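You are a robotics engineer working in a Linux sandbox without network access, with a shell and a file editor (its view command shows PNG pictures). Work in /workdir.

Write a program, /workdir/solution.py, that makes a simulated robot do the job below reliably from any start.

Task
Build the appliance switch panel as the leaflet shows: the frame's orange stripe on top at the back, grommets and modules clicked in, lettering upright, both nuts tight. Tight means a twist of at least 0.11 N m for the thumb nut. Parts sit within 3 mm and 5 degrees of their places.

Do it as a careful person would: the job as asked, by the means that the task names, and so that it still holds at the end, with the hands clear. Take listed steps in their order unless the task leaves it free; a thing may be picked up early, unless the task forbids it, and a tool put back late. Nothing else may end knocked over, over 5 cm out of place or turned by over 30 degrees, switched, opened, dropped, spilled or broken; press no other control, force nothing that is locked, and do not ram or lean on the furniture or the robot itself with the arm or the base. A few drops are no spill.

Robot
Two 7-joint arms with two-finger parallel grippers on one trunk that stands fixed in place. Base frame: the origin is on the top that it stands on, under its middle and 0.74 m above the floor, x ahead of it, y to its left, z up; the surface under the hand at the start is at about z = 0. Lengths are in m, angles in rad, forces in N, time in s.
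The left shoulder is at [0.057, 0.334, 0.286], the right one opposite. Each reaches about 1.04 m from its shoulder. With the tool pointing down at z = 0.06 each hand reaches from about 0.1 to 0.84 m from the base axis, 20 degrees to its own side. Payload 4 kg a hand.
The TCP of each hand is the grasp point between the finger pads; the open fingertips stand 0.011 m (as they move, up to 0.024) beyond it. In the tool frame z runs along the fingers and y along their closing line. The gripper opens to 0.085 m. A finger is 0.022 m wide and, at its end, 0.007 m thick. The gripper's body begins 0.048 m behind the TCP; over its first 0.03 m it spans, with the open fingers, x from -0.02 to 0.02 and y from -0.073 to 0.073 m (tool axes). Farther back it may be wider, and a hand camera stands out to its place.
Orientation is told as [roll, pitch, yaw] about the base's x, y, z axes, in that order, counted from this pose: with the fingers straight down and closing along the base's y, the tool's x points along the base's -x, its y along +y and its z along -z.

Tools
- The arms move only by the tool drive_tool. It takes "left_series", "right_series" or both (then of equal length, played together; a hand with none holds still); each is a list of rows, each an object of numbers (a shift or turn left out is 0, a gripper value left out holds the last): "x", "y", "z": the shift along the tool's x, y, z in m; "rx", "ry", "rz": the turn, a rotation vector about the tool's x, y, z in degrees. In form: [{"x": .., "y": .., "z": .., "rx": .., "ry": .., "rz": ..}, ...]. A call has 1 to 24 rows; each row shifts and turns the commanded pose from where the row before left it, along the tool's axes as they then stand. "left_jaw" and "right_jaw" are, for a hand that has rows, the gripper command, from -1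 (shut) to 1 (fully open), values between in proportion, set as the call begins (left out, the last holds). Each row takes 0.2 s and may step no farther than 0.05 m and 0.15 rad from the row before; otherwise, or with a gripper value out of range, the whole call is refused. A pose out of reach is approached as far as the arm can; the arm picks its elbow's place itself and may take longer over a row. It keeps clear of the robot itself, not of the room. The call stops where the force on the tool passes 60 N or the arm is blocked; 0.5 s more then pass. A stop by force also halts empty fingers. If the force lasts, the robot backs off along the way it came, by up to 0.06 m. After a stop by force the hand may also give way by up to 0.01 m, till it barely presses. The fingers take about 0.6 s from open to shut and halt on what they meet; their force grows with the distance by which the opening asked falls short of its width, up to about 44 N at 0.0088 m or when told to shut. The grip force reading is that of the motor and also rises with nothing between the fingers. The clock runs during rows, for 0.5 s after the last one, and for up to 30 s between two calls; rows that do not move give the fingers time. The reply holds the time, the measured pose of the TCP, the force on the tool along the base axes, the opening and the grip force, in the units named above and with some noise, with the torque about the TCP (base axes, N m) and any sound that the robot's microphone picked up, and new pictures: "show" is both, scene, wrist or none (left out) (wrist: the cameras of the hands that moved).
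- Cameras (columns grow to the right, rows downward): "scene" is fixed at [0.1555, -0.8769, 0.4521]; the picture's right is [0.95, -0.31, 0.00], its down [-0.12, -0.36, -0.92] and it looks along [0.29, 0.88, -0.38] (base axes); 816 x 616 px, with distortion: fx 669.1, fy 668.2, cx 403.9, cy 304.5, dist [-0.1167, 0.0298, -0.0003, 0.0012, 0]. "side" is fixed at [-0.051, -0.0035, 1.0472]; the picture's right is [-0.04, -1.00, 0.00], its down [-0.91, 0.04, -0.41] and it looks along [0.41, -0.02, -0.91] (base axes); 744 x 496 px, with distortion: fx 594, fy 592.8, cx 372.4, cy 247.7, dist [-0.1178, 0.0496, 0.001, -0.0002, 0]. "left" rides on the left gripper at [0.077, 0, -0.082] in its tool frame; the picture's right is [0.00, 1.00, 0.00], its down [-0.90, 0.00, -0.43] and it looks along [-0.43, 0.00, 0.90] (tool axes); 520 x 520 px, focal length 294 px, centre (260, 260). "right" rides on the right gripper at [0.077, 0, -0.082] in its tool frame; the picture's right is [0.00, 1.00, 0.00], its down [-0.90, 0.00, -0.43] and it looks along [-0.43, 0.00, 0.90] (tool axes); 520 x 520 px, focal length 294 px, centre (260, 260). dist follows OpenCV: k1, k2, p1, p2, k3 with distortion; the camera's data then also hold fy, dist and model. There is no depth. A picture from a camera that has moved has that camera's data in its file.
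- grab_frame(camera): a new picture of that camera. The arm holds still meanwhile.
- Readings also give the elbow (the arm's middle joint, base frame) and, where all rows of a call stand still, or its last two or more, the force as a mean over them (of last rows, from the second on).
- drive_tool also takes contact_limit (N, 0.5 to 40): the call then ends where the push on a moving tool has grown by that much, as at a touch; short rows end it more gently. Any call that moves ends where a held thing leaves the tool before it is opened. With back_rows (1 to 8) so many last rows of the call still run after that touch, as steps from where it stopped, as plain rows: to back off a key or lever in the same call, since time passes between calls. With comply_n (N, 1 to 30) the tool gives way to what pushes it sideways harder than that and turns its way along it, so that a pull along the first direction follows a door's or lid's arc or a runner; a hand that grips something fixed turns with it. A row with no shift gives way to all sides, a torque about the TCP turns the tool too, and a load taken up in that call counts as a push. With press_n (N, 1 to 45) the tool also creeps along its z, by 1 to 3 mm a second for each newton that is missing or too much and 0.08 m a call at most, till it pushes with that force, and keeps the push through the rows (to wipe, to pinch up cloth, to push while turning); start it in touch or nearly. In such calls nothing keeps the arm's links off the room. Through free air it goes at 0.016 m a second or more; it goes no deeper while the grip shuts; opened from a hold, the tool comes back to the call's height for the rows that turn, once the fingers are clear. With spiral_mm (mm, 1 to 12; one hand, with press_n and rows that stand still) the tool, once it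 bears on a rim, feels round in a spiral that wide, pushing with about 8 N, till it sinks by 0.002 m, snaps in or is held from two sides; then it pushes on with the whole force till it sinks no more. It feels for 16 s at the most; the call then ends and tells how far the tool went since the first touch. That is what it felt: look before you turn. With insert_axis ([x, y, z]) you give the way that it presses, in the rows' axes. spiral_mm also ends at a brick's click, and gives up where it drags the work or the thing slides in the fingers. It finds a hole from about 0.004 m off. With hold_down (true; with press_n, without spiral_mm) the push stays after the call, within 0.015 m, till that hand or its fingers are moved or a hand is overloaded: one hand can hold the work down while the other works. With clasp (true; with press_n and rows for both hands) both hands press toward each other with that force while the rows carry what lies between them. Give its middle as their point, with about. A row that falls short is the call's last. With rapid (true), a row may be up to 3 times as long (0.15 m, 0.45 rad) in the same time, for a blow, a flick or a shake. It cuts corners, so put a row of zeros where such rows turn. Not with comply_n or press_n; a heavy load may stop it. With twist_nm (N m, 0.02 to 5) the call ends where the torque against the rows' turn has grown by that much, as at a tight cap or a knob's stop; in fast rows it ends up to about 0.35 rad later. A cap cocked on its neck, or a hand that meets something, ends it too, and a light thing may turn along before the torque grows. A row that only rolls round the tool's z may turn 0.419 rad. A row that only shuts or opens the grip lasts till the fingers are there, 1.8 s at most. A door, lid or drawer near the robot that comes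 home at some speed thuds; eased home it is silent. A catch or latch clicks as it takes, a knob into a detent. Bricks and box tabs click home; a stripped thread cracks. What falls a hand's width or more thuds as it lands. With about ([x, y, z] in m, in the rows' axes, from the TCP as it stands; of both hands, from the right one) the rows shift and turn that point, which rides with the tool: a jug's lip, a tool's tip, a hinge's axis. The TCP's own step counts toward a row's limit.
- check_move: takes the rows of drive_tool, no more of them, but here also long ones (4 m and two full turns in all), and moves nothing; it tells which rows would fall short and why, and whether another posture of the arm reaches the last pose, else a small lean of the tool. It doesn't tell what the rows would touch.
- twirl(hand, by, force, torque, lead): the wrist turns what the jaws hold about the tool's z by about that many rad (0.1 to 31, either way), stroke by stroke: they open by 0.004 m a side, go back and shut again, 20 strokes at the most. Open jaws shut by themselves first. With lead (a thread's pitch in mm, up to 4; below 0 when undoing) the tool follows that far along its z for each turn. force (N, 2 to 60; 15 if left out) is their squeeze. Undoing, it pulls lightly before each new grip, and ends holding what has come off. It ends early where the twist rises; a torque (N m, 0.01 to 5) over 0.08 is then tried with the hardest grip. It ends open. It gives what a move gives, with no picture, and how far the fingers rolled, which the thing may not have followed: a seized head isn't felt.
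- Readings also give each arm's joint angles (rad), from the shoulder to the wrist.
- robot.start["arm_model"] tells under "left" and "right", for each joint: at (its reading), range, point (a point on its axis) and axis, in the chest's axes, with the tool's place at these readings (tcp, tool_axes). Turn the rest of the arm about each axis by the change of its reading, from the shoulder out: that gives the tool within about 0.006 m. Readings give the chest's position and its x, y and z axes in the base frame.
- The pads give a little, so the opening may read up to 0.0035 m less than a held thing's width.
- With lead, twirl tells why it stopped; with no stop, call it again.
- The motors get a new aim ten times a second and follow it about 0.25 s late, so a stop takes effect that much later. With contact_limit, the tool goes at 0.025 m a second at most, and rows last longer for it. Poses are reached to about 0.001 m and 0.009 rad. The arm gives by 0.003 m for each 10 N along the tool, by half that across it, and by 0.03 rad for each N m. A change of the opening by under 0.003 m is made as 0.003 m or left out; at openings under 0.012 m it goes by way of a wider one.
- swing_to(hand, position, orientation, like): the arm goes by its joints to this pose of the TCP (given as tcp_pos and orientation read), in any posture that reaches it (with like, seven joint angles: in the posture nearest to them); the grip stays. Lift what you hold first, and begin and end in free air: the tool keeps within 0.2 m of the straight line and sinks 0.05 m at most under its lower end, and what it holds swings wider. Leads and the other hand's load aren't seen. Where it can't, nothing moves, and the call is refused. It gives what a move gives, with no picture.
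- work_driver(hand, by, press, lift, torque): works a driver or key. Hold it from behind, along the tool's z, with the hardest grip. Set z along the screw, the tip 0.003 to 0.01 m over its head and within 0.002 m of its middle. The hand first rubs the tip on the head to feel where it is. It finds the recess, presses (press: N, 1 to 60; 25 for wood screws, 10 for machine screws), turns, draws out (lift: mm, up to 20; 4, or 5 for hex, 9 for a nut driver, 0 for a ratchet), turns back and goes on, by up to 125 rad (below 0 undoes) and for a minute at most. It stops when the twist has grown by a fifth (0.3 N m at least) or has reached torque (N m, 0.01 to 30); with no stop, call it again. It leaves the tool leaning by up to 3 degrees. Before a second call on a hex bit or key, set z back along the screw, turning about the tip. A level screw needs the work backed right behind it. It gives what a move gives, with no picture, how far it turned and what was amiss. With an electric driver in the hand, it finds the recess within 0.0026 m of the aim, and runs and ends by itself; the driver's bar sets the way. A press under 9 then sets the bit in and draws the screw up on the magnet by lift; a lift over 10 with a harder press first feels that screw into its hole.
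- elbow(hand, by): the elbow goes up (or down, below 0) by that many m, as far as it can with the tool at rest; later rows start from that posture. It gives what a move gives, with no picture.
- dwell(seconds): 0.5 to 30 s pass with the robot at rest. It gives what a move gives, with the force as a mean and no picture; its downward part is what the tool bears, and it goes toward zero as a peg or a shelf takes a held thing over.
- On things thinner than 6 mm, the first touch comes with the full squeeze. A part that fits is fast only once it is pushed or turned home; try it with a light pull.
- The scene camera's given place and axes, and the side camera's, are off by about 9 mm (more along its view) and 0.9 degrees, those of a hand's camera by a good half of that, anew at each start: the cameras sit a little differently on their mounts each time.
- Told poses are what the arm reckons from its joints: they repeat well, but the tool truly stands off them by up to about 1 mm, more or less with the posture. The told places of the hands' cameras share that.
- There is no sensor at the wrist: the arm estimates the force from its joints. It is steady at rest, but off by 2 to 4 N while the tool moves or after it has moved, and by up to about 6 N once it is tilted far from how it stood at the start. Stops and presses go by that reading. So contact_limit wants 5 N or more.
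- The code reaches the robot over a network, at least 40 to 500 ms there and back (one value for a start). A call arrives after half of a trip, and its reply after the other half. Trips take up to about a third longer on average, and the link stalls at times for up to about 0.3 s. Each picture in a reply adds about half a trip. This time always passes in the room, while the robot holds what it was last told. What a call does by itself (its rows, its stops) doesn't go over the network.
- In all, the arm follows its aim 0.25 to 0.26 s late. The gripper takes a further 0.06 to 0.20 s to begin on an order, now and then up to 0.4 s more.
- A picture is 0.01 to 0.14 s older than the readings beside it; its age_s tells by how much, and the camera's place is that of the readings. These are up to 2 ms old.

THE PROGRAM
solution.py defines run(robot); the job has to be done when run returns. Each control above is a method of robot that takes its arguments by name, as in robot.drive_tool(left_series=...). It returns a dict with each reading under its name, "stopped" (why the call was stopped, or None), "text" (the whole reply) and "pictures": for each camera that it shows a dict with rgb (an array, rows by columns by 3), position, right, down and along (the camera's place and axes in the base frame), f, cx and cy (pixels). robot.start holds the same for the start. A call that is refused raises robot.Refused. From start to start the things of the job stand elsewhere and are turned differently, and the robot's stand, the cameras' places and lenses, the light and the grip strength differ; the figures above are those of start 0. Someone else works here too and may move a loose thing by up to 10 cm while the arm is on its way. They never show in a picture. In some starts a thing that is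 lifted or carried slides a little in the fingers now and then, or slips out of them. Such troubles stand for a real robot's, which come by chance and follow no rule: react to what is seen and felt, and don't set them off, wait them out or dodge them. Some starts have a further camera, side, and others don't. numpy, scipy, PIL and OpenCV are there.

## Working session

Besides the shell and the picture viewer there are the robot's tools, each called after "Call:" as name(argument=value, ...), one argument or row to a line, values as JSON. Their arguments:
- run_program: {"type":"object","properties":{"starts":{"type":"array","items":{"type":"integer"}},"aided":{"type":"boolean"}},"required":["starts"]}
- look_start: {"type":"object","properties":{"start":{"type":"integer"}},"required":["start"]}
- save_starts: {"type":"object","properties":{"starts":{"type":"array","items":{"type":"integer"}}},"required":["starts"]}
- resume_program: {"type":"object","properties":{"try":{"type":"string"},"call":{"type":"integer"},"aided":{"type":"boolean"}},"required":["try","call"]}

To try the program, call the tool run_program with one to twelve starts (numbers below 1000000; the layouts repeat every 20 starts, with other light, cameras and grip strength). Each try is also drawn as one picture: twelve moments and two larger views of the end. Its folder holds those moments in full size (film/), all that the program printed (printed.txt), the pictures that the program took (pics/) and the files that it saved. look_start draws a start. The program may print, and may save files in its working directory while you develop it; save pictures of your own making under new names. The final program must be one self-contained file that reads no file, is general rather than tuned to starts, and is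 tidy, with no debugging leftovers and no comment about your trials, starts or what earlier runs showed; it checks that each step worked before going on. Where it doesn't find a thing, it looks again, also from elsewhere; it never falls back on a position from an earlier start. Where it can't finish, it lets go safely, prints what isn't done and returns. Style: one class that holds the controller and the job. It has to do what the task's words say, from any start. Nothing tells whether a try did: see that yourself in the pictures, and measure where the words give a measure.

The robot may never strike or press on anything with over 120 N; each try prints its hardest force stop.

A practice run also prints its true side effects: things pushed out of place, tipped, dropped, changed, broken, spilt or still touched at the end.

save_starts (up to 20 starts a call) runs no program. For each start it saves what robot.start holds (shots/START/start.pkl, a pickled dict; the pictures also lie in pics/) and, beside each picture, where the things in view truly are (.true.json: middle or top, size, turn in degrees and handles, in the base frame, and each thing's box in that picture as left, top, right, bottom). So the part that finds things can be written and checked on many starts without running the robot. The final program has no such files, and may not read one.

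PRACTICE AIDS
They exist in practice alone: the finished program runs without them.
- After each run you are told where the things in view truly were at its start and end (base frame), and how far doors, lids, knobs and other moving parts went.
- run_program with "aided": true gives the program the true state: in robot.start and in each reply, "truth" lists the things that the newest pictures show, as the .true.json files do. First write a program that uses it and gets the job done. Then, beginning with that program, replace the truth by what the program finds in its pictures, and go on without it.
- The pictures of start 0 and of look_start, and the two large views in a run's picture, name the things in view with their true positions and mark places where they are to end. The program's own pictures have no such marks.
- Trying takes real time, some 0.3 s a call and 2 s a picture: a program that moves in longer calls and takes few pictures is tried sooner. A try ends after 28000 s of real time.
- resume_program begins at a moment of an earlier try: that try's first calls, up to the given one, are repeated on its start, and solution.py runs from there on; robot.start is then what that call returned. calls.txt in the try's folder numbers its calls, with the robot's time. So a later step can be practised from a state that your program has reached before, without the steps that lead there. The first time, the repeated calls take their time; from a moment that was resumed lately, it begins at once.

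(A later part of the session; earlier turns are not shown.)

```bash
cd /workdir; cat src/4_hand.py src/5_motion.py
```

```text
# ---------------------------------------------------------------- the hand

HANDS = ('left', 'right')
DOWN = np.diag([1.0, -1, -1])
UPPER_ARM, FOREARM, WRIST_BACK = 420, 314, 310
NEAREST, FARTHEST = 256, 716
WIDEST = 85


def hand_axes(heading, lean=0):
    """A hand that points down with its camera toward a heading, then leans toward the camera's side."""
    return turn(heading * Z) @ turn(lean * Y) @ DOWN


def finger_length(gap):
    """How far the fingertips stand beyond the TCP at an opening."""
    return np.sqrt(57.5 ** 2 - (gap / 2 - 5.6) ** 2) - 33


def hand_boxes(where, gap):
    """The room that a hand takes: fingers, linkage, body, camera and wrist."""
    tip, half = finger_length(gap), gap / 2
    spans = []
    for side in (-1, 1):
        spans += [(-11, 11, side * half, side * (half + 7.5), tip - 38, tip),
                  (-8, 8, side * (half + 7), side * (half + 14), tip - 42, tip - 6),
                  (-16, 16, side * half, side * (half + 33), tip - 62, tip - 38)]
    return boxes(where, spans + [(-20, 20, -77, 77, -95, -48), (-42, 42, -42, 42, -330, -98),
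                                 (-57, -36, -20, 20, -121, -84), (40, 99, -16, 16, -125, -84),
                                 (30, 83, -52, 52, -175, -138)])


def rows_along(start, path, stride=45.0, sweep=0.14):
    """The rows that lead from a pose through others."""
    rows = []
    for goal in path:
        vector = turn_vector(start[:3, :3].T @ goal[:3, :3])
        way = goal[:3, 3] - start[:3, 3]
        count = int(max(np.ceil(np.linalg.norm(way) / stride), np.ceil(np.linalg.norm(vector) / sweep), 1))
        for k in range(count):
            shift = way @ start[:3, :3] @ turn(vector * k / count) / count / 1000
            rows.append(dict(zip(('x', 'y', 'z', 'rx', 'ry', 'rz'), map(float, [*shift, *np.degrees(vector / count)]))))
        start = goal
    return rows


def split_axes(axes):
    """A hand's axes as a tilt (a rotation vector) and a heading."""
    tilt = swing(-Z, axes[:, 2])
    return tilt, bearing(turn(-tilt) @ axes[:, 0])


STILL = {'x': 0.0}
MAST = np.vstack([boxes(pose(), [(-47, 47, -47, 47, 0, 55), (-125, 45, -28, 28, 55, 115)]),
                  boxes(pose((-10, 0, 100), turn(-0.24 * Y)), [(-20, 20, -20, 20, 0, 700)])])
BENCH_GRID = np.stack(np.meshgrid(np.arange(-200, 900, 5.0), np.arange(-750, 750, 5.0), 0, indexing='ij'), 3)[:, :, 0]


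# The panel as the leaflet shows it, step by step: each part's kind and its seat in the panel's axes.
STEPS = ([('grommet', (x, 0, 15)) for x in (-HOLE_X, HOLE_X)] + [('frame', (0, 0, RIM_TOP))]
         + [(kind, (x, ROW_Y, 44)) for kind, x in zip(ROCKERS, SLOT_XS)]
         + [('fuse module', (x, -ROW_Y, 44)) for x in SLOT_XS]
         + [(kind, (x, -ROW_Y, 60.5)) for kind, x in zip(CARRIERS * 2, SLOT_XS)]
         + [('cover', (0, 0, COVER_TOP - 11))] + [('nut', (x, 0, COVER_TOP)) for x in (-STUD_X, STUD_X)])
# The room that the box takes, and the slope of the leaflet behind it, in the panel's axes.
BOX_ROOM = [(-100, 100, -95, 95, 0, BOARD_TOP)] + [span for side in (-1, 1) for span in (
    (side * 67.8, side * 70, -70, 70, 0, RIM_TOP), (-70, 70, side * 67.8, side * 70, 0, RIM_TOP),
    (side * 55, side * 68, -6, 6, RIM_TOP - 3, RIM_TOP), (side * 58, side * 63.2, -2.6, 2.6, RIM_TOP, STUD_TOP))]
SLOPE, LEAFLET_WIDTH = pose((0, 235, 0), turn(-0.61 * X)), 424
# Points of the bench to look at for parts, in the panel's axes.
LOOKOUTS = [(-370, 120), (-320, -140), (-130, 130), (-90, -190), (90, -190), (130, 130), (320, -140), (350, 120)]

# The grip in which a part is fitted: the width between the pads, and the fingertips' height on the part.
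SEAT_GRIPS = {'grommet': (26, 7), 'frame': (55, 1), 'rocker': (34, 25.5), 'module': (34, 25.5),
              'carrier': (24, 21), 'cover': (26, 6.5), 'nut': (15, 9.5)}
# The grip in which a part is stood up or shifted: its widths along x and y, and the height at which it is held.
WAISTS = {'grommet': (26, 26, 11), 'rocker': (25, 42, 22), 'module': (25, 42, 22), 'carrier': (12, 24, 18),
          'nut': (15, 15, 12)}
# The height of a part's bottom at which it meets the rim of its seat, and the force that drives it home.
ENTRIES = {'grommet': (FLOOR_TOP, 45), 'frame': (STUD_TOP, 10), 'rocker': (FRAME_TOP, 45), 'module': (FRAME_TOP, 45),
           'carrier': (79.3, 22), 'nut': (STUD_TOP, 5)}
PLAY, CARRIER_TOP = 9, 91.5


def seat_grips(kind):
    """The hand's poses on a part, in the part's axes, in which it can be fitted."""
    width, tip = SEAT_GRIPS[family(kind)]
    for heading in (-QUARTER, QUARTER) if kind == 'frame' else (0, np.pi):
        for row in (-ROW_Y, ROW_Y) if kind == 'frame' else (0,):
            for lean in (0, -0.14, 0.14, -0.3, 0.3) if kind in OUTLINES else (0,):
                axes = hand_axes(heading, lean)
                at = np.array([0, row, tip + 7 * abs(lean)]) - axes[:, 2] * finger_length(width)
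                yield pose(at, axes), width, 14 * abs(lean)


def waist_grips(kind, where):
    """The hand's poses on a part, in the part's axes, in which it can be taken up from how it lies."""
    *widths, height = WAISTS[family(kind)]
    waist = moved(where, height * Z)
    over = waist[2] - moved(where, SHAPES[kind].corners)[:, 2].min()
    for axis, width in zip(where[:3, :2].T, widths):
        if abs(axis[2]) < 0.3:
            for heading in bearing(axis) + np.array([-QUARTER, QUARTER]):
                for lean in (0, -0.35, 0.35, 0.52, -0.7, -1.0):
                    axes = hand_axes(heading, lean)
                    depth = min((over - 2.5 - 11 * abs(np.sin(lean))) / np.cos(lean), 7)
                    at = waist - axes[:, 2] * (finger_length(width) - depth)
                    yield inverse(where) @ pose(at, axes), width, abs(lean) + max(3 - depth, 0) / 2


def pad_freedom(tool, where, gap):
    """The twists by which a part can be off between the pads."""
    lever = where[:3, 3] - moved(tool, (finger_length(gap) - 5) * Z)
    turns = tool[:3, :3].T * np.array([[0.015], [0.06], [0.008]])
    shifts = tool[:3, :3].T * np.array([[3], [0.5], [1.2]])
    return np.vstack([np.c_[turns, np.cross(turns, lever)], np.c_[0 * shifts, shifts]])


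class Setback(Exception):
    """A step went wrong and may be tried again."""


class PanelBuilder:
    """Holds the controller of both arms, what is known of the bench, and the job."""

    def __init__(self, robot):
        self.robot = robot
        self.reading = robot.start
        self.heard = ''
        self.shoulder, self.roll_sign, self.told_mount = {}, {}, {}
        for hand in HANDS:
            arm = robot.start['arm_model'][hand]
            self.shoulder[hand] = 1000 * (np.array(arm['point'][0]) * (1, 1, 0) + robot.start['chest position'])
            self.roll_sign[hand] = np.sign(np.dot(arm['axis'][6], arm['tool_axes'][2]))
            self.told_mount[hand] = inverse(self.tool(hand)) @ self.told_camera(robot.start['pictures'][hand])
        self.mount = dict(self.told_mount)
        self.parked = set()
        self.held = None
        self.last_seen = []
        self.panel = {}
        self.fixtures = np.vstack([boxes(pose(), [(-2000, 2000, -2000, 2000, -100, 0)]), MAST]
                                  + [boxes(pose(at), [(-48, 48, -48, 48, -at[2], 50)]) for at in self.shoulder.values()])
        self.parts, self.fitted, self.refused, self.rests = [], [], [], []
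        self.bench_tint = {}
        self.free = np.zeros(BENCH_GRID.shape[:2], bool)

    # ------------------------------------------------------------ readings

    def tool(self, hand):
        axes = Rotation.from_euler('xyz', self.reading[hand + '_orientation']).as_matrix() @ np.diag([-1, 1, -1])
        return pose(1000 * np.array(self.reading[hand + '_tcp_pos']), axes)

    def gap(self, hand):
        return 1000 * self.reading[hand + '_gripper_width']

    def roll(self, hand):
        return self.roll_sign[hand] * self.reading[hand + '_joint angles'][6]

    @staticmethod
    def told_camera(picture):
        axes = np.stack([picture['right'], picture['down'], picture['along']], 1)
        return pose(1000 * np.array(picture['position']), Rotation.from_matrix(axes).as_matrix())

    def note(self, reply):
        """Keeps the readings and sounds of a reply, and gives why its call was stopped."""
        self.reading = reply
        self.heard += str(reply.get('heard') or '')
        return reply['stopped']

    # ------------------------------------------------------------ reach

    def posture(self, hand, where):
        """The distance from shoulder to wrist, and the wrist's bend and roll, with the elbow up and a little out."""
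        pointing = where[:3, 2]
        line = where[:3, 3] - WRIST_BACK * pointing - self.shoulder[hand]
        reach = np.linalg.norm(line)
        ahead = line / reach
        out = unit(np.cross(Z, ahead)) * np.sign(self.shoulder[hand][1])
        up = unit(Z - ahead * ahead[2])
        along = np.clip((UPPER_ARM ** 2 - FOREARM ** 2 + reach ** 2) / (2 * reach), -UPPER_ARM, UPPER_ARM)
        elbow = along * ahead + np.sqrt(UPPER_ARM ** 2 - along ** 2) * (0.96 * up + 0.28 * out)
        forearm = unit(line - elbow)
        return reach, np.arccos(forearm @ pointing), np.arctan2(-forearm @ where[:3, 1], forearm @ where[:3, 0])

    def strain(self, hand, where):
        """How awkward a pose is for an arm: 0 at ease, inf out of reach."""
        reach, bend, roll = self.posture(hand, where)
        if not (NEAREST <= reach <= FARTHEST and bend < 1.95):
            return np.inf
        if any(arm == hand and (np.array(apart(where, failed)) < (30, 0.3)).all() for arm, failed in self.refused):
            return 40
        return (max(290 - reach, reach - 640, 0) / 40 + max(0.45 - bend, bend - 1.75, 0) * 6
                + max(abs(roll) - 2.6, 0) * 2)

    def glide(self, hand, start, goal, laps):
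        """Poses along the line between two others, bent out round the shoulder, with some extra laps of heading."""
        (tilt, heading), (last_tilt, last_heading) = split_axes(start[:3, :3]), split_axes(goal[:3, :3])
        sweep = wrapped(last_heading - heading) + 2 * np.pi * laps
        way = goal[:3, 3] - start[:3, 3]
        count = int(max(np.linalg.norm(way) / 44, np.hypot(sweep, np.linalg.norm(last_tilt - tilt)) / 0.135)) + 1
        path = []
        for share in np.arange(1, count) / count:
            axes = turn(tilt + share * (last_tilt - tilt)) @ hand_axes(heading + share * sweep)
            at = start[:3, 3] + share * way
            line = at - WRIST_BACK * axes[:, 2] - self.shoulder[hand]
            level = np.hypot(*line[:2])
            fitting = np.clip(level, *np.sqrt(np.maximum(np.square([NEAREST + 10, FARTHEST]) - line[2] ** 2, 150 ** 2)))
            path.append(pose(at + (fitting / level - 1) * line * (1, 1, 0), axes))
        return path + [goal]

    def routes(self, hand, start, roll, goal, gap):
        """Yields free ways up, across and down to a pose, each with the wrist's roll at its end, the easiest first."""
        room = self.obstacles()

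        def body(where):
            return np.vstack([hand_boxes(where, gap), self.load(where)])

        def raised(where, height):
            parts = body(where)
            lowest = (parts[:, 0, 2] - (np.abs(parts[:, 1:4, 2]) * parts[:, 4]).sum(1)).min()
            return lifted(where, max(height - lowest, 0))

        ends = {}
        for laps in (-1, 0, 1):
            path = [start] + self.glide(hand, start, goal, laps)
            rolls = np.unwrap([roll] + [self.posture(hand, where)[2] for where in path[::2] + [goal]])
            ends[laps] = rolls[-1]
        for laps in sorted(ends, key=lambda laps: max(abs(ends[laps]), 2.9) + 0.01 * abs(laps)):
            if abs(ends[laps]) > 3.7:
                break
            for height in (58, 108, 160, 220, 285):
                top = raised(start, height)
                path = [top] + self.glide(hand, top, raised(goal, height), laps)
                if all(clearance(body(where), room) > 12 for where in path[1:-1]):
                    yield path + [goal], ends[laps]
                    break

    def reaches(self, hand, path):
        """Asks the robot whether a hand can follow a path from where it is."""
        start = self.tool(hand)
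        for coarse in (1, 1.5, 2.2):
            kept = [start]
            for where, after in zip(path, path[1:] + [None]):
                if after is None or (np.array(apart(kept[-1], after)) > (150 * coarse, 0.7 * coarse)).any():
                    kept.append(where)
            if len(kept) <= 25:
                break
        rows = rows_along(start, kept[1:25], 1e4, 4)
        try:
            return 'fall short' not in self.robot.check_move(**{hand + '_series': rows})['text']
        except self.robot.Refused:
            return True

    # ------------------------------------------------------------ moves

    def play(self, hand, rows, gap=None, show='none', **options):
        """Plays rows, in as many calls as they need, and gives why they were stopped."""
        if gap is not None:
            options[hand + '_jaw'] = float(np.clip(2 * gap / WIDEST - 1, -1, 1))
        for first in range(0, len(rows), 24):
            options.update({hand + '_series': rows[first:first + 24], 'show': show if first + 24 >= len(rows) else 'none'})
            if self.note(self.robot.drive_tool(**options)):
                break
        return self.reading['stopped']

    def follow(self, hand, path, gap=None, stride=45.0, **options):
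        return self.play(hand, rows_along(self.tool(hand), path, stride), gap, **options)

    def settle(self, hand, goal, tolerance=0.4):
        """Corrects the hand's pose until it reads as a goal nearby."""
        for _ in range(3):
            distance, angle = apart(self.tool(hand), goal)
            if distance < tolerance and angle < 0.02 * tolerance:
                break
            self.play(hand, rows_along(self.tool(hand), [goal]) + [STILL])

    def set_gap(self, hand, gap):
        self.play(hand, [STILL] * 3, gap)

    def travel(self, hand, goal, gap=None):
        """Takes a hand through free air to a pose, with the other one out of the way. Tells whether it got there."""
        self.park(HANDS[hand == 'left'])
        self.parked.discard(hand)
        arrived = self.cross(hand, goal, gap)
        self.check_load(hand)
        if not arrived:
            self.refused.append((hand, goal))
        return arrived

    def cross(self, hand, goal, gap=None):
        for fresh_posture in (False, True):
            if fresh_posture and not self.straighten(hand):
                break
            widest = max(self.gap(hand), gap or 0)
            for path, _ in self.routes(hand, self.tool(hand), self.roll(hand), goal, widest):
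                if self.reaches(hand, path):
                    stopped = self.follow(hand, path[:1]) if gap and apart(self.tool(hand), path[0])[0] > 5 else None
                    if stopped or self.follow(hand, path[1:] if gap else path, gap):
                        return False
                    distance, angle = apart(self.tool(hand), goal)
                    if distance < 12 and angle < 0.06:
                        return True
                    break
        return False

    def straighten(self, hand):
        """Lifts a hand high and brings its arm back to the posture in which it began."""
        here = self.tool(hand)
        side = np.sign(self.shoulder[hand][1])
        high = pose(self.shoulder[hand] * (1, 1, 0) + (300, -60 * side, 350), hand_axes(-side * QUARTER))
        self.follow(hand, [lifted(here, max(340 - here[2, 3], 0))])
        like = list(self.robot.start[hand + '_joint angles'][:6]) + [0]
        try:
            self.note(self.robot.swing_to(
                hand=hand, position=list(map(float, high[:3, 3] / 1000)), like=like,
                orientation=list(map(float, Rotation.from_matrix(high[:3, :3] @ np.diag([-1, 1, -1])).as_euler('xyz')))))
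        except self.robot.Refused:
            return False
        return True

    def park(self, hand):
        if hand not in self.parked:
            side = np.sign(self.shoulder[hand][1])
            self.cross(hand, pose(self.shoulder[hand] * (1, 1, 0) + (170, 250 * side, 300), hand_axes(0)))
            self.parked.add(hand)

    def obstacles(self, but=None):
        return np.vstack([self.fixtures] + [self.room_of(part) for part in self.parts + self.fitted if part is not but])

    @staticmethod
    def room_of(part):
        return boxes(part.where, SHAPES[part.kind].span)

    def load(self, tool):
        """The room that the held part takes with the hand in a pose."""
        return boxes(tool @ inverse(self.held.grip), SHAPES[self.held.kind].pieces) if self.held else boxes(tool, [])

    def check_load(self, hand):
        if self.held and self.gap(hand) < self.held.width - 6:
            kind, self.held = self.held.kind, None
            self.last_seen = [self.tool(hand)[:3, 3] * (1, 1, 0)]
            raise Setback(f'the {kind} slipped out of the fingers')
```

```bash
cd /workdir; cat src/6_look.py src/7_map.py
```

```text
    # ------------------------------------------------------------ looking

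    def photo(self, hand):
        """A view from a hand's camera, with the hand at rest."""
        self.play(hand, [STILL], show='wrist')
        picture = self.reading['pictures'][hand]
        axes = self.told_camera(picture)[:3, :3] @ self.told_mount[hand][:3, :3].T
        return self.develop(hand, picture['rgb'], picture['f'], pose(self.tool(hand)[:3, 3], axes), self.gap(hand))

    def develop(self, hand, rgb, focal, tool, gap):
        """Makes a view of a picture: what the fingers hide in it, and its colours beside the bench's."""
        view = Record(hand=hand, rgb=np.float32(rgb), focal=focal, centre=(np.array(rgb.shape[1::-1]) - 1) / 2,
                      tool=tool, camera=tool @ self.mount[hand], likeness={}, blockers=np.zeros((0, 5, 3)))
        view.hidden = footprint(view, hand_boxes(tool, gap)[:7], 3 if hand in self.panel else 25)
        view.tints = tints(view.rgb)
        pixels, depth = project(view, BENCH_GRID[60:156:2, 45:255:2].reshape(-1, 3))
        covered = view.hidden | footprint(view, np.vstack([self.obstacles()[1:], self.load(tool)]), 4)
        sample = pick_from(view.tints, pixels[(depth > 1) & ~pick_from(covered, pixels, True)])
        if len(sample) > 150:
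            self.bench_tint[hand] = np.median(sample, 0)
        view.bench = self.bench_tint.setdefault(hand, np.median(view.tints, (0, 1)))
        return view

    def viewpoint(self, hand, target, distance, heading, lean):
        """The hand's pose that puts a point in the part of the picture that is clear of the fingers."""
        axes = hand_axes(heading, lean)
        return pose(target - axes @ moved(self.mount[hand], distance * unit(np.array([0, -0.2, 1]))), axes)

    def look(self, hand, target, distance, headings, leans=(-0.23, -0.5, 0.1, -0.8)):
        """A view of a point from the best of some headings and leans, or None where none can be reached."""
        room, here = self.obstacles(), self.tool(hand)
        choices = []
        for rank, lean in enumerate(leans):
            for heading in headings:
                where = self.viewpoint(hand, target, distance, heading, lean)
                choices.append((self.strain(hand, where) + 1.5 * rank + 0.2 * apart(here, where)[1], where))
        choices.sort(key=lambda choice: choice[0])
        fitting = [where for cost, where in choices if cost < np.inf and clearance(hand_boxes(where, WIDEST), room) > 20]
        for where in fitting[:3]:
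            if self.travel(hand, where, WIDEST):
                return self.photo(hand)
        return None

    def find_box(self):
        """Finds the box from high above, and gives its pose with y toward the leaflet."""
        for hand, x, y in (('right', 340, 0), ('right', 300, -150), ('left', 300, 150), ('right', 450, -100)):
            target = np.array([x, y, 0.0])
            view = self.look(hand, target, 440, (QUARTER, -QUARTER, np.pi))
            best = view and max(candidates(view, 'box', target, spread=220), key=lambda found: found.edges)
            if best and best.edges > 0.55 and best.match > 0.5 and best.shown > 0.7:
                return facing_leaflet(levelled(best.where))
        raise RuntimeError('the box was not found')

    def calibrate(self, hand, panel, shift):
        """Views the box from all round, and fits its pose together with the seat of the hand's camera."""
        outward = bearing(panel[:3, 3] - self.shoulder[hand])
        side = np.sign(self.shoulder[hand][1])
        views = []
        for offset, lean, distance in ((2.0, -0.23, 330), (1.0, 0.25, 260), (0, -0.5, 240), (-1.1, 0, 230), (-2.2, 0.2, 270)):
            headings = outward - side * offset + shift + np.array([0, 0.4, -0.4])
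            views.append(self.look(hand, panel[:3, 3] + 25 * Z, distance, headings, (lean, lean / 2, -0.23)))
        views = [view for view in views if view]
        if not self.fit_mount(hand, views, panel):
            return []
        return [self.develop(hand, view.rgb, view.focal, view.tool, WIDEST) for view in views]

    def fit_mount(self, hand, views, panel):
        model = SHAPES['box']
        if len(views) < 3:
            return False
        found = [[box for height in (-8, 0, 8) for box in candidates(view, 'box', panel[:3, 3] + height * Z, spread=35)]
                 for view in views]

        def best_along(axis):
            return [max(some, key=lambda box: box.edges * (abs(box.where[:3, 0] @ axis) > 0.95)) for some in found]

        best = max(map(best_along, panel[:3, :2].T), key=lambda some: sum(box.edges for box in some))
        panel = facing_leaflet(levelled(max(best, key=lambda box: box.edges).where))
        sightings = [(view, project(view, moved(facing_leaflet(box.where), model.corners))[0])
                     for view, box in zip(views, best) if box.edges > 0.5 and abs(box.where[:3, 0] @ panel[:3, 0]) > 0.95]
        if len(sightings) < 3:
            return False
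        scales = np.array([[0.002, 0.002, 0.05, 10, 10, 0.4], [0.015, 0.015, 0.015, 6, 6, 8]])

        def misfit(twists):
            corners = moved(nudged(panel, twists[:6] * scales[0]), model.corners)
            errors = [twists]
            for view, pixels in sightings:
                view.camera = view.tool @ self.mount[hand] @ nudged(np.eye(4), twists[6:] * scales[1])
                errors.append((project(view, corners)[0] - pixels).ravel() / 8)
            return np.concatenate(errors)

        twists = least_squares(misfit, np.zeros(12)).x
        misfit(twists)
        views = [view for view, _ in sightings]
        panel = align(views, model, nudged(panel, twists[:6] * scales[0]), np.diag(scales[0]),
                      (3, 2, 1.5, 1, 1), np.diag(scales[1]))
        if np.median([edge_support(view, model, panel) for view in views]) < 0.55:
            return False
        self.panel[hand], self.mount[hand] = panel, inverse(views[0].tool) @ views[0].camera
        return True

    # ------------------------------------------------------------ the map of the bench

    def survey(self):
        """Finds the box, calibrates both cameras on it and finds the parts."""
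        panel = self.find_box()
        standing, views = self.fixtures, []
        self.fixtures = np.vstack([standing, self.panel_room(panel, 0, 80)])
        for hand in HANDS[::-1]:
            some = self.calibrate(hand, panel, 0) or self.calibrate(hand, panel, 0.5)
            if not some:
                raise RuntimeError(f'the {hand} camera could not be matched with the box')
            views += some
        self.fixtures = np.vstack([standing, self.panel_room(self.panel['left'], self.leaflet_middle(views), 6)])
        for view in views:
            self.observe(view)
        self.search(lambda: not any(map(self.missing, KEY_PAINT)))

    @staticmethod
    def panel_room(panel, middle, margin):
        half = LEAFLET_WIDTH / 2 + margin
        return np.vstack([boxes(panel, BOX_ROOM), boxes(panel @ SLOPE, [(middle - half, middle + half, 0, 150, 0, 330)])])

    def leaflet_middle(self, views):
        """How far to the right of the box the leaflet stands."""
        xs = np.arange(-320, 321, 2.0)
        points = np.stack(np.meshgrid(xs, 0, np.arange(6, 90, 4.0), indexing='ij'), 3)[:, 0]
        paper = np.zeros(len(xs))
        for view in views:
            pixels, depth = project(view, moved(self.panel[view.hand] @ SLOPE, points))
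            printed = np.maximum(likeness(view, WHITE), likeness(view, BRASS)) - likeness(view, BENCH)
            paper += (pick_from(printed * ~view.hidden, pixels) * (depth > 1)).sum(1)
        span = LEAFLET_WIDTH // 2 + 1
        return xs[np.convolve(paper, np.ones(span), 'valid').argmax() + span // 2]

    def missing(self, kind):
        """How many parts of a kind are neither fitted, nor held, nor on the map."""
        known = self.parts + self.fitted + [self.held] * bool(self.held)
        return sum(step[0] == kind for step in STEPS) - sum(part.kind == kind for part in known)

    def search(self, found, first=()):
        """Looks over the bench, then once more from other sides, until a condition is met."""
        panel = self.panel['left']
        lookouts = [moved(panel, np.array([x, y, 0.0])) for x, y in LOOKOUTS]
        along = bearing(panel[:3, 0])
        for distance, headings in ((320, (0, np.pi, -QUARTER)), (260, (QUARTER, 2.4, 0.7, -2.4, -0.7))):
            for target in list(first) + lookouts:
                for hand in sorted(HANDS, key=lambda hand: abs(np.linalg.norm(target - self.shoulder[hand]) - 400)):
                    if found():
                        return True
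                    view = self.look(hand, target, distance, along + np.array(headings))
                    if view:
                        self.observe(view)
                        break
        return found()

    def forget(self, part):
        self.parts = [other for other in self.parts if other is not part]

    def observe(self, view, but=None):
        """Brings the map up to date with a view."""
        for part in [part for part in self.parts if part is not but]:
            self.review(view, part)
        for kind in KEY_PAINT:
            if any(self.missing(other) > 0 for other in look_alikes(kind)):
                self.discover(view, kind)
        pixels, depth = project(view, BENCH_GRID)
        self.free |= (pick_from(likeness(view, BENCH) * ~view.hidden, pixels) > 0.6) & (depth > 1) & (depth < 450)

    def unblocked(self, view, kind, where, but=None):
        """A view that is aware of all the things in front of a part."""
        return behind(view, np.vstack([self.obstacles(but)[1:], self.load(view.tool)]), SHAPES[kind], where)

    def review(self, view, part, closely=False):
        """Checks a part of the map against a view, and tells whether it was seen."""
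        model = SHAPES[part.kind]
        middle = moved(part.where, model.middle)
        pixel, depth = project(view, middle)
        if not 60 < depth < 430 or np.abs(pixel - view.centre).max() > view.centre[0]:
            return False
        view = self.unblocked(view, part.kind, part.where, part)
        expected = appraise(view, part.kind, part.where)
        if expected.shown < (0.35 if part.kind in OUTLINES else 0.6):
            return False
        found = refit(view, part.kind, part.where)
        if not found.sound or closely and part.kind not in OUTLINES:
            at = middle * (1, 1, 0) + part.level * Z
            others = [other for other in candidates(view, part.kind, at) if other.score > found.score + 0.03
                      and np.linalg.norm(other.middle - middle) < 0.8 * model.radius + 8 and other.shown > 0.5]
            found = best_of([found] + others)
        if not found.sound:
            part.doubts += (expected.shown > 0.8) * (2 if found.match < 0.4 and found.edges < 0.5 else 0.5)
            if part.doubts > 1:
                self.forget(part)
            return False
        distance, angle = apart(found.where, part.where)
        if found.depth < part.depth * 1.1 or closely or distance > 5 and found.shown > 0.85:
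            part.where, part.depth = found.where, found.depth
            part.sense *= angle < 0.5
        part.doubts = 0
        self.identify(view, part, found)
        return True

    def discover(self, view, kind, level=0):
        """Adds the parts of a kind that a view shows and the map lacks."""
        model = SHAPES[kind]
        taken = footprint(view, np.vstack([self.obstacles()[1:], self.load(view.tool)]), 1)
        for at in seeds(view, kind, level, taken)[:2 if kind in OUTLINES else 6]:
            if project(view, at)[1] > 430 or np.linalg.norm(at - self.panel[view.hand][:3, 3]) > 620:
                continue
            clear = self.unblocked(view, kind, pose(at))
            found = best_of(candidates(clear, kind, at))
            if found and found.sound and found.shown > (0.7 if kind in OUTLINES else 0.8):
                core = boxes(found.where, model.middle[:, None] + (model.span - model.middle[:, None]) * 0.6)
                if clearance(core, self.obstacles()[1:]) > 0:
                    part = Record(kind=kind, where=found.where, depth=found.depth, level=level, doubts=0, sense=0,
                                  votes=dict.fromkeys(look_alikes(kind), 0) | {kind: 0.01})
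                    self.identify(clear, part, found)
                    self.parts.append(part)

    @staticmethod
    def identify(view, part, found):
        """Adds what a view says about a part's colour and about which way round it is."""
        weight = (150 / found.depth) ** 2
        if len(found.head) > 30:
            for kind in part.votes:
                like = pick_from(likeness(view, KEY_PAINT[kind]), found.head).mean()
                shiny = kind == 'fuse module' and dark_headed(view, found.where)
                part.votes['black rocker' if shiny else kind] += like * weight * min(len(found.head) / 400, 1)
            part.kind = max(part.votes, key=part.votes.get)
        if part.kind in HANDED:
            same, other = (appraise(view, part.kind, where).score for where in (found.where, found.where @ HALF_TURN))
            part.sense += (same - other) * weight
            if part.sense < 0:
                part.where, part.sense = part.where @ HALF_TURN, -part.sense
```

```bash
cd /workdir; cat src/8_pick.py src/9_fit.py
```

```text
    # ------------------------------------------------------------ planning

    @staticmethod
    def crowding(tool, width, room):
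        """How cramped the way down to a pose is for the open hand: 0 with room to spare, inf where it is blocked."""
        if clearance(hand_boxes(tool, width + PLAY), room[:1]) < 0.3:
            return np.inf
        least = min(clearance(hand_boxes(lifted(tool, height), width + PLAY), room[1:], 8) for height in (0, 25, 50, 75))
        return (8 - least) * 0.4 if least > 1 else 16 - 3 * least if least > -5 else np.inf

    @staticmethod
    def hover(kind, tool):
        """The pose over a grip from which the part is looked at."""
        return lifted(tool, 110 if kind in OUTLINES else 75)

    def approach(self, hand, kind, at, grip):
        """The easier way round for a held part to wait over its seat, as its strain, the turn and the hand's pose."""
        ways = []
        for spin in (np.eye(4), HALF_TURN)[:1 if kind in HANDED else 2]:
            seated = self.panel[hand] @ pose(at) @ spin @ grip
            waiting = lifted(seated, (108 if kind == 'cover' else 97) - at[2])
            ways.append((self.strain(hand, seated) + self.strain(hand, waiting), spin, waiting))
        return min(ways, key=lambda way: way[0] + 0.1 * apart(way[2], self.tool(hand))[1])

    def plans(self, part, at):
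        """The ways to take up a part, either to fit it at once or to set it down better first."""
        kind, room, upright = part.kind, self.obstacles(part), part.where[2, 2] > 0.93
        for spin in np.radians(range(0, 180, 30)) if kind in ROUND and upright else [0]:
            where = part.where @ pose(axes=turn(spin * Z))
            grips = [(True, *grip) for grip in seat_grips(kind) if upright]
            if kind not in OUTLINES:
                grips += [(False, *grip) for grip in waist_grips(kind, where)]
            for direct, grip, width, cost in grips:
                tool = where @ grip
                strains = [self.strain(hand, tool) + self.strain(hand, self.hover(kind, tool)) for hand in HANDS]
                cost += self.crowding(tool, width, room) if min(strains) < np.inf else np.inf
                for hand, strain in zip(HANDS, strains):
                    total = cost + strain + 0.7 * (hand in self.parked)
                    if total < np.inf:
                        total += self.approach(hand, kind, at, grip)[0] if direct else 7
                    if total < np.inf:
                        yield Record(part=part, hand=hand, direct=direct, grip=grip, width=width, tool=tool, cost=total)

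    def choose(self, kind, at):
        """The best plan for any part of a kind."""
        plans = [plan for part in self.parts if part.kind == kind for plan in self.plans(part, at)]
        best = None
        for plan in sorted(plans, key=lambda plan: plan.cost):
            if best and best.cost < plan.cost + 1:
                break
            if not plan.direct:
                plan.cost += self.landing(plan.hand, plan.part, plan.grip, plan.width)[0]
            if plan.cost < (best.cost if best else np.inf):
                best = plan
        return best

    def spots(self, hand, part):
        """Clear places on the bench from which a hand can take a part straight down, the handiest first."""
        size = 31 if part.kind in OUTLINES else 13
        clear = cv2.erode(np.uint8(self.free), np.ones((size, size), np.uint8), borderValue=0)
        room, panel, found = self.obstacles(part)[1:], self.panel[hand][:3, 3], []
        for spot in BENCH_GRID[::7, ::7][clear[::7, ::7] > 0]:
            tool = pose(spot + 50 * Z, hand_axes(bearing(spot - self.shoulder[hand]) + QUARTER))
            cost = min(self.strain(arm, tool) + 2 * (arm != hand) for arm in HANDS)
            if cost < 5 and np.linalg.norm(spot - panel) < 340 and all(np.linalg.norm(spot - at) > 150 for at in self.rests):
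                found.append((cost + np.linalg.norm(spot - (panel + part.where[:3, 3]) / 2) / 300, spot))
        found.sort(key=lambda entry: entry[0])
        column = [(-2.8 * size, 2.8 * size) * 2 + (0, 150)]
        return [(cost, spot) for cost, spot in found if clearance(boxes(pose(spot), column), room) > 5][:50]

    def landing(self, hand, part, grip, width):
        """The cost and the pose of the best place to set a part down, upright if its grip allows."""
        model, room, poses = SHAPES[part.kind], self.obstacles(part), []
        for down in RESTS.get(family(part.kind), [FLAT]):
            tool = laid(model, down, 0, np.zeros(3)) @ grip
            if down[2] < 0.5 and tool[2, 2] < -0.36 and clearance(hand_boxes(tool, width), room[:1]) > 0.3:
                poses += [(9 * (down != FLAT) + 2 * (1 + tool[2, 2]), laid(model, down, angle, np.zeros(3)))
                          for angle in np.radians(range(0, 360, 20))]
        choices = []
        for spot_cost, spot in self.spots(hand, part) if poses else []:
            for pose_cost, where in poses:
                tool = pose(spot) @ where @ grip
                cost = spot_cost + pose_cost + self.strain(hand, tool)
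                if cost < np.inf:
                    cost += self.strain(hand, lifted(tool, 60)) + 0.2 * apart(tool, part.where @ grip)[1]
                    choices.append((cost, pose(spot) @ where))
        for cost, where in sorted(choices, key=lambda choice: choice[0]):
            body = np.vstack([hand_boxes(lifted(where @ grip, height), width + PLAY) for height in (0, 30, 60)])
            if cost < np.inf and clearance(body, room[1:]) > 12:
                return cost, where
        return np.inf, None

    # ------------------------------------------------------------ taking up and setting down

    def pick(self, plan, at):
        """Looks at a part from close by, then takes it up."""
        hand, part, kind = plan.hand, plan.part, plan.part.kind
        hover = self.hover(kind, plan.tool)
        if not self.travel(hand, hover, plan.width + PLAY):
            raise Setback(f'the {hand} hand found no way to the {kind}')
        view = self.photo(hand)
        seen = self.review(view, part, closely=True)
        self.observe(view, but=part)
        if not seen:
            self.last_seen = [plan.tool[:3, 3] * (1, 1, 0)]
            part.doubts += 1
            if part.doubts > 1:
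                self.forget(part)
            self.refused.append((hand, hover))
            raise Setback(f'the {kind} was not where it had been seen')
        near = [other for other in self.plans(part, at) if (other.hand, other.direct, other.width) == (hand, plan.direct, plan.width)
                and (np.array(apart(other.tool, plan.tool)) < (25, 0.3)).all()]
        if part.kind != kind or not near:
            raise Setback(f'the {kind} looked different from close by')
        plan = min(near, key=lambda other: apart(other.tool, plan.tool)[1])
        if not self.reaches(hand, [lifted(plan.tool, 45), plan.tool]):
            self.refused.append((hand, hover))
            raise Setback(f'the {hand} hand cannot reach down to the {kind}')
        if self.follow(hand, [lifted(plan.tool, 45)]) or self.follow(hand, [plan.tool], contact_limit=10):
            self.refused.append((hand, hover))
            raise Setback(f'the fingers met something on the way to the {kind}')
        self.settle(hand, plan.tool)
        self.set_gap(hand, 0)
        if not -4.5 < self.gap(hand) - plan.width < 2:
            self.set_gap(hand, max(self.gap(hand), plan.width) + PLAY)
            raise Setback(f'the fingers did not close on the {kind} as they should')
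        self.forget(part)
        self.last_seen = [plan.tool[:3, 3] * (1, 1, 0)]
        if kind in OUTLINES:
            self.rests.append(part.where[:3, 3])
        self.held, part.hand, part.grip, part.width = part, hand, plan.grip, plan.width

    def inspect(self):
        """Looks how the held part sits between the pads, and gives the view."""
        part = self.held
        view = self.photo(part.hand)
        self.check_load(part.hand)
        model, where = SHAPES[part.kind], view.tool @ inverse(part.grip)
        freedom = pad_freedom(view.tool, where, part.width)

        def fit(twist, reaches):
            return align([view], model, nudged(where, twist), freedom, reaches)

        best = fit(np.zeros(6), (5, 3, 2, 1.5, 1, 1))
        if edge_support(view, model, best) < 0.6:
            tried = [fit(tilt * freedom[1] + across * freedom[3] + along * freedom[5], (5, 3, 2))
                     for tilt in (0, -3, 3, -6, 6) for across in (0, -1.5, 1.5) for along in (0, -3, 3, 6)]
            where = max(tried, key=lambda where: edge_support(view, model, where))
            best = max(best, fit(np.zeros(6), (2, 1.5, 1, 1)), key=lambda where: edge_support(view, model, where))
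        found = appraise(view, part.kind, best)
        if found.edges > 0.4:
            part.where = best
            self.identify(view, part, found)
            part.grip = inverse(part.where) @ view.tool
        return view

    def set_down(self):
        """Sets the held part down on a clear place."""
        part, hand = self.held, self.held.hand
        for _ in range(5):
            where = self.landing(hand, part, part.grip, part.width)[1]
            if where is None:
                break
            if not self.travel(hand, lifted(where @ part.grip, 60)):
                continue
            view = self.inspect()
            self.observe(view)
            spins = [where @ spin for spin in (np.eye(4), HALF_TURN)]
            where = min(spins, key=lambda where: apart(where @ part.grip, view.tool)[1])
            goal = where @ part.grip
            body = np.vstack([hand_boxes(goal, part.width + PLAY), self.load(goal)])
            if clearance(body, self.obstacles()[1:]) < 3 or not self.reaches(hand, [goal]):
                self.refused.append((hand, view.tool))
                continue
            self.follow(hand, [lifted(goal, 12)], contact_limit=15)
            self.follow(hand, [lifted(goal, -1.5)], contact_limit=8)
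            self.check_load(hand)
            part.where, part.level, part.depth, part.doubts = where, 0, np.inf, 0
            self.release(60)
            self.parts.append(part)
            return
        raise RuntimeError(f'no place was found to set the {part.kind} down')

    def release(self, height):
        part, self.held = self.held, None
        self.set_gap(part.hand, part.width + 7)
        self.follow(part.hand, [lifted(self.tool(part.hand), height)])

    # ------------------------------------------------------------ fitting

    def seat_in(self, view, kind, at):
        """A part's seat, corrected by how the things that form it show in a view."""
        panel = self.panel[view.hand]
        bases = [('box', (0, 0, 0), 0.8)]
        if kind in ROCKERS + CARRIERS + ['fuse module']:
            bases = [('frame', (0, 0, RIM_TOP), 1.2)] + [('fuse module', (*at[:2], 44), 0.5)] * (kind in CARRIERS)
        for base, place, slack in bases:
            model, where = SHAPES[base], panel @ pose(place)
            others = [self.room_of(part) for part in self.fitted if apart(part.where, where)[0] > 5]
            clear = behind(view, np.vstack(others + [self.load(view.tool)]), model, where)
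            freedom = np.diag([0.001, 0.001, 0.006, slack, slack, 0.4])
            where = align([clear], model, where, freedom, (3, 2, 1.5, 1, 1))
            if edge_support(clear, model, where) > 0.45:
                panel = where @ inverse(pose(place))
        return panel @ pose(at)

    def take_aim(self, kind, at):
        """Brings the held part over its seat, and gives the seat as the hand's camera sees it."""
        part, hand = self.held, self.held.hand
        view = None
        for _ in range(6):
            strain, spin, waiting = self.approach(hand, kind, at, part.grip)
            if part.kind != kind:
                raise Setback(f'the {kind} in the hand turned out to be a {part.kind}')
            if strain >= 40 or -waiting[2, 2] < (0.9 if kind in OUTLINES else 0.98):
                raise Setback(f'the {kind} cannot be fitted in this grip')
            distance, angle = apart(self.tool(hand), waiting)
            if view and distance < 4 and angle < 0.06:
                return self.seat_in(view, kind, at) @ spin
            view = None
            if distance < 25 and angle < 0.3:
                self.follow(hand, [waiting])
                view = self.inspect()
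            elif self.travel(hand, waiting):
                view = self.inspect()
        raise Setback(f'the {kind} could not be brought over its seat')

    def lower(self, hand, goal, entry):
        """Lowers the held part straight into its seat until it touches, and gives how high it then stands."""
        self.follow(hand, [lifted(goal, self.tool(hand)[2, 3] - goal[2, 3])])
        if not self.follow(hand, [lifted(goal, entry + 3)], contact_limit=10):
            self.settle(hand, lifted(goal, entry + 3), 0.25)
            self.follow(hand, [lifted(goal, -1.5)], contact_limit=8)
        self.check_load(hand)
        return self.tool(hand)[2, 3] - goal[2, 3]

    def press(self, hand, goal, force, **options):
        """Pushes the held part straight down, and gives how high it then stands."""
        downward = [float(value) for value in -self.tool(hand)[2, :3]]
        if options:
            options['insert_axis'] = downward
        self.play(hand, [STILL] * 6, press_n=force, **options)
        self.check_load(hand)
        return self.tool(hand)[2, 3] - goal[2, 3]

    def insert(self, kind, at):
        """Puts the held part into its seat and drives it home, and gives the seat."""
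        hand, (entry, force) = self.held.hand, ENTRIES[family(kind)]
        entry -= at[2]
        for attempt in range(4):
            seat = self.take_aim(kind, at)
            goal = seat @ self.held.grip
            self.heard = ''
            rise = self.lower(hand, goal, entry)
            if attempt and entry - 2.5 < rise < entry + 2.5:
                rise = self.press(hand, goal, force, spiral_mm=3)
            if rise < entry - 2.5 or kind == 'grommet' and rise < entry + 1:
                if kind == 'nut':
                    return seat
                for _ in range(2):
                    if 'snap' not in self.heard and (rise > 0.7 or force > 20):
                        rise = self.press(hand, goal, force)
                    if 'snap' in self.heard or rise < 1.2 and force < 45:
                        return seat
                if rise < 0.7:
                    return seat
            self.follow(hand, [lifted(self.tool(hand), entry + 12 - rise)])
            self.check_load(hand)
        raise Setback(f'the {kind} would not go into its seat')

    def lay_on(self, kind, at):
        """Lowers the cover until the fingers all but touch the carriers; they and the studs guide it the rest of the way."""
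        hand = self.held.hand
        seat = self.take_aim(kind, at)
        goal = seat @ self.held.grip
        tips = np.vstack([box_corners(box) for box in hand_boxes(goal, self.held.width)[[0, 3]]])
        goal = lifted(goal, CARRIER_TOP + 0.8 - tips[:, 2].min())
        self.follow(hand, [lifted(goal, 8)])
        self.settle(hand, lifted(goal, 8), 0.25)
        self.follow(hand, [goal], contact_limit=8)
        self.check_load(hand)
        return seat

    def tighten(self, seat):
        """Runs the held nut down its stud, until a fresh grip no longer turns it."""
        hand, self.held = self.held.hand, None
        lowest = seat[2, 3] + 11 + finger_length(15)
        for _ in range(8):
            stopped = self.note(self.robot.twirl(hand=hand, by=31, force=15, torque=0.2, lead=0.8))
            if stopped and 'torque' in stopped and abs(self.reading['fingers rolled']) < 1.2:
                return True
            tool = self.tool(hand)
            self.follow(hand, [lifted(tool, max(lowest - tool[2, 3], 0))])
        return False

    def seen_in_seat(self, hand, part, seat):
        """Looks whether a part sits in its seat, and notes its pose."""
        view = self.photo(hand)
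        clear = self.unblocked(view, part.kind, seat)
        freedom = np.diag([0.02, 0.02, 0.02, 1, 1, 2])
        found = appraise(clear, part.kind, align([clear], SHAPES[part.kind], seat, freedom, (5, 3, 2, 1.5, 1, 1)))
        part.where, part.level, part.depth, part.doubts = found.where, seat[2, 3], np.inf, 0
        distance, angle = apart(found.where, seat)
        return found.edges > 0.4 and distance < 3 and angle < 0.06

    def fit(self, kind, at):
        """Fits the held part, lets go and looks that it stays."""
        part, hand = self.held, self.held.hand
        seat = self.lay_on(kind, at) if kind == 'cover' else self.insert(kind, at)
        tight = kind != 'nut' or self.tighten(seat)
        self.held = part
        self.release(max(150 - self.tool(hand)[2, 3], 45))
        if not (self.seen_in_seat(hand, part, seat) and tight):
            self.parts.append(part)
            raise Setback(f'the {kind} does not sit as it should')
        self.fitted.append(part)

    # ------------------------------------------------------------ the job

    def step(self, kind, at):
        """Finds a part of a kind and fits it, however often it has to be set down or found again."""
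        self.refused = []
        for _ in range(14):
            try:
                if self.held:
                    self.set_down()
                if not self.search(lambda: any(part.kind == kind for part in self.parts), self.last_seen):
                    raise RuntimeError(f'no {kind} was found')
                plan = self.choose(kind, at)
                if not plan:
                    raise RuntimeError(f'no hand can take the {kind}')
                self.pick(plan, at)
                if plan.direct:
                    return self.fit(kind, at)
            except Setback as setback:
                print(f'{setback}; trying again')
                self.back_off()
        raise RuntimeError(f'the {kind} could not be fitted')

    def back_off(self):
        for hand in set(HANDS) - self.parked:
            tool = self.tool(hand)
            if tool[2, 3] < 110:
                self.follow(hand, [lifted(tool, 120 - tool[2, 3])])

    def build(self):
        try:
            self.survey()
            for kind, at in STEPS:
                self.step(kind, at)
            print('The panel is built.')
        except (RuntimeError, self.robot.Refused) as error:
            print(f'Stopped, since {error}. Not fitted:', ', '.join(kind for kind, _ in STEPS[len(self.fitted):]))
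        for hand in HANDS:
            self.park(hand)


def run(robot):
    PanelBuilder(robot).build()
```

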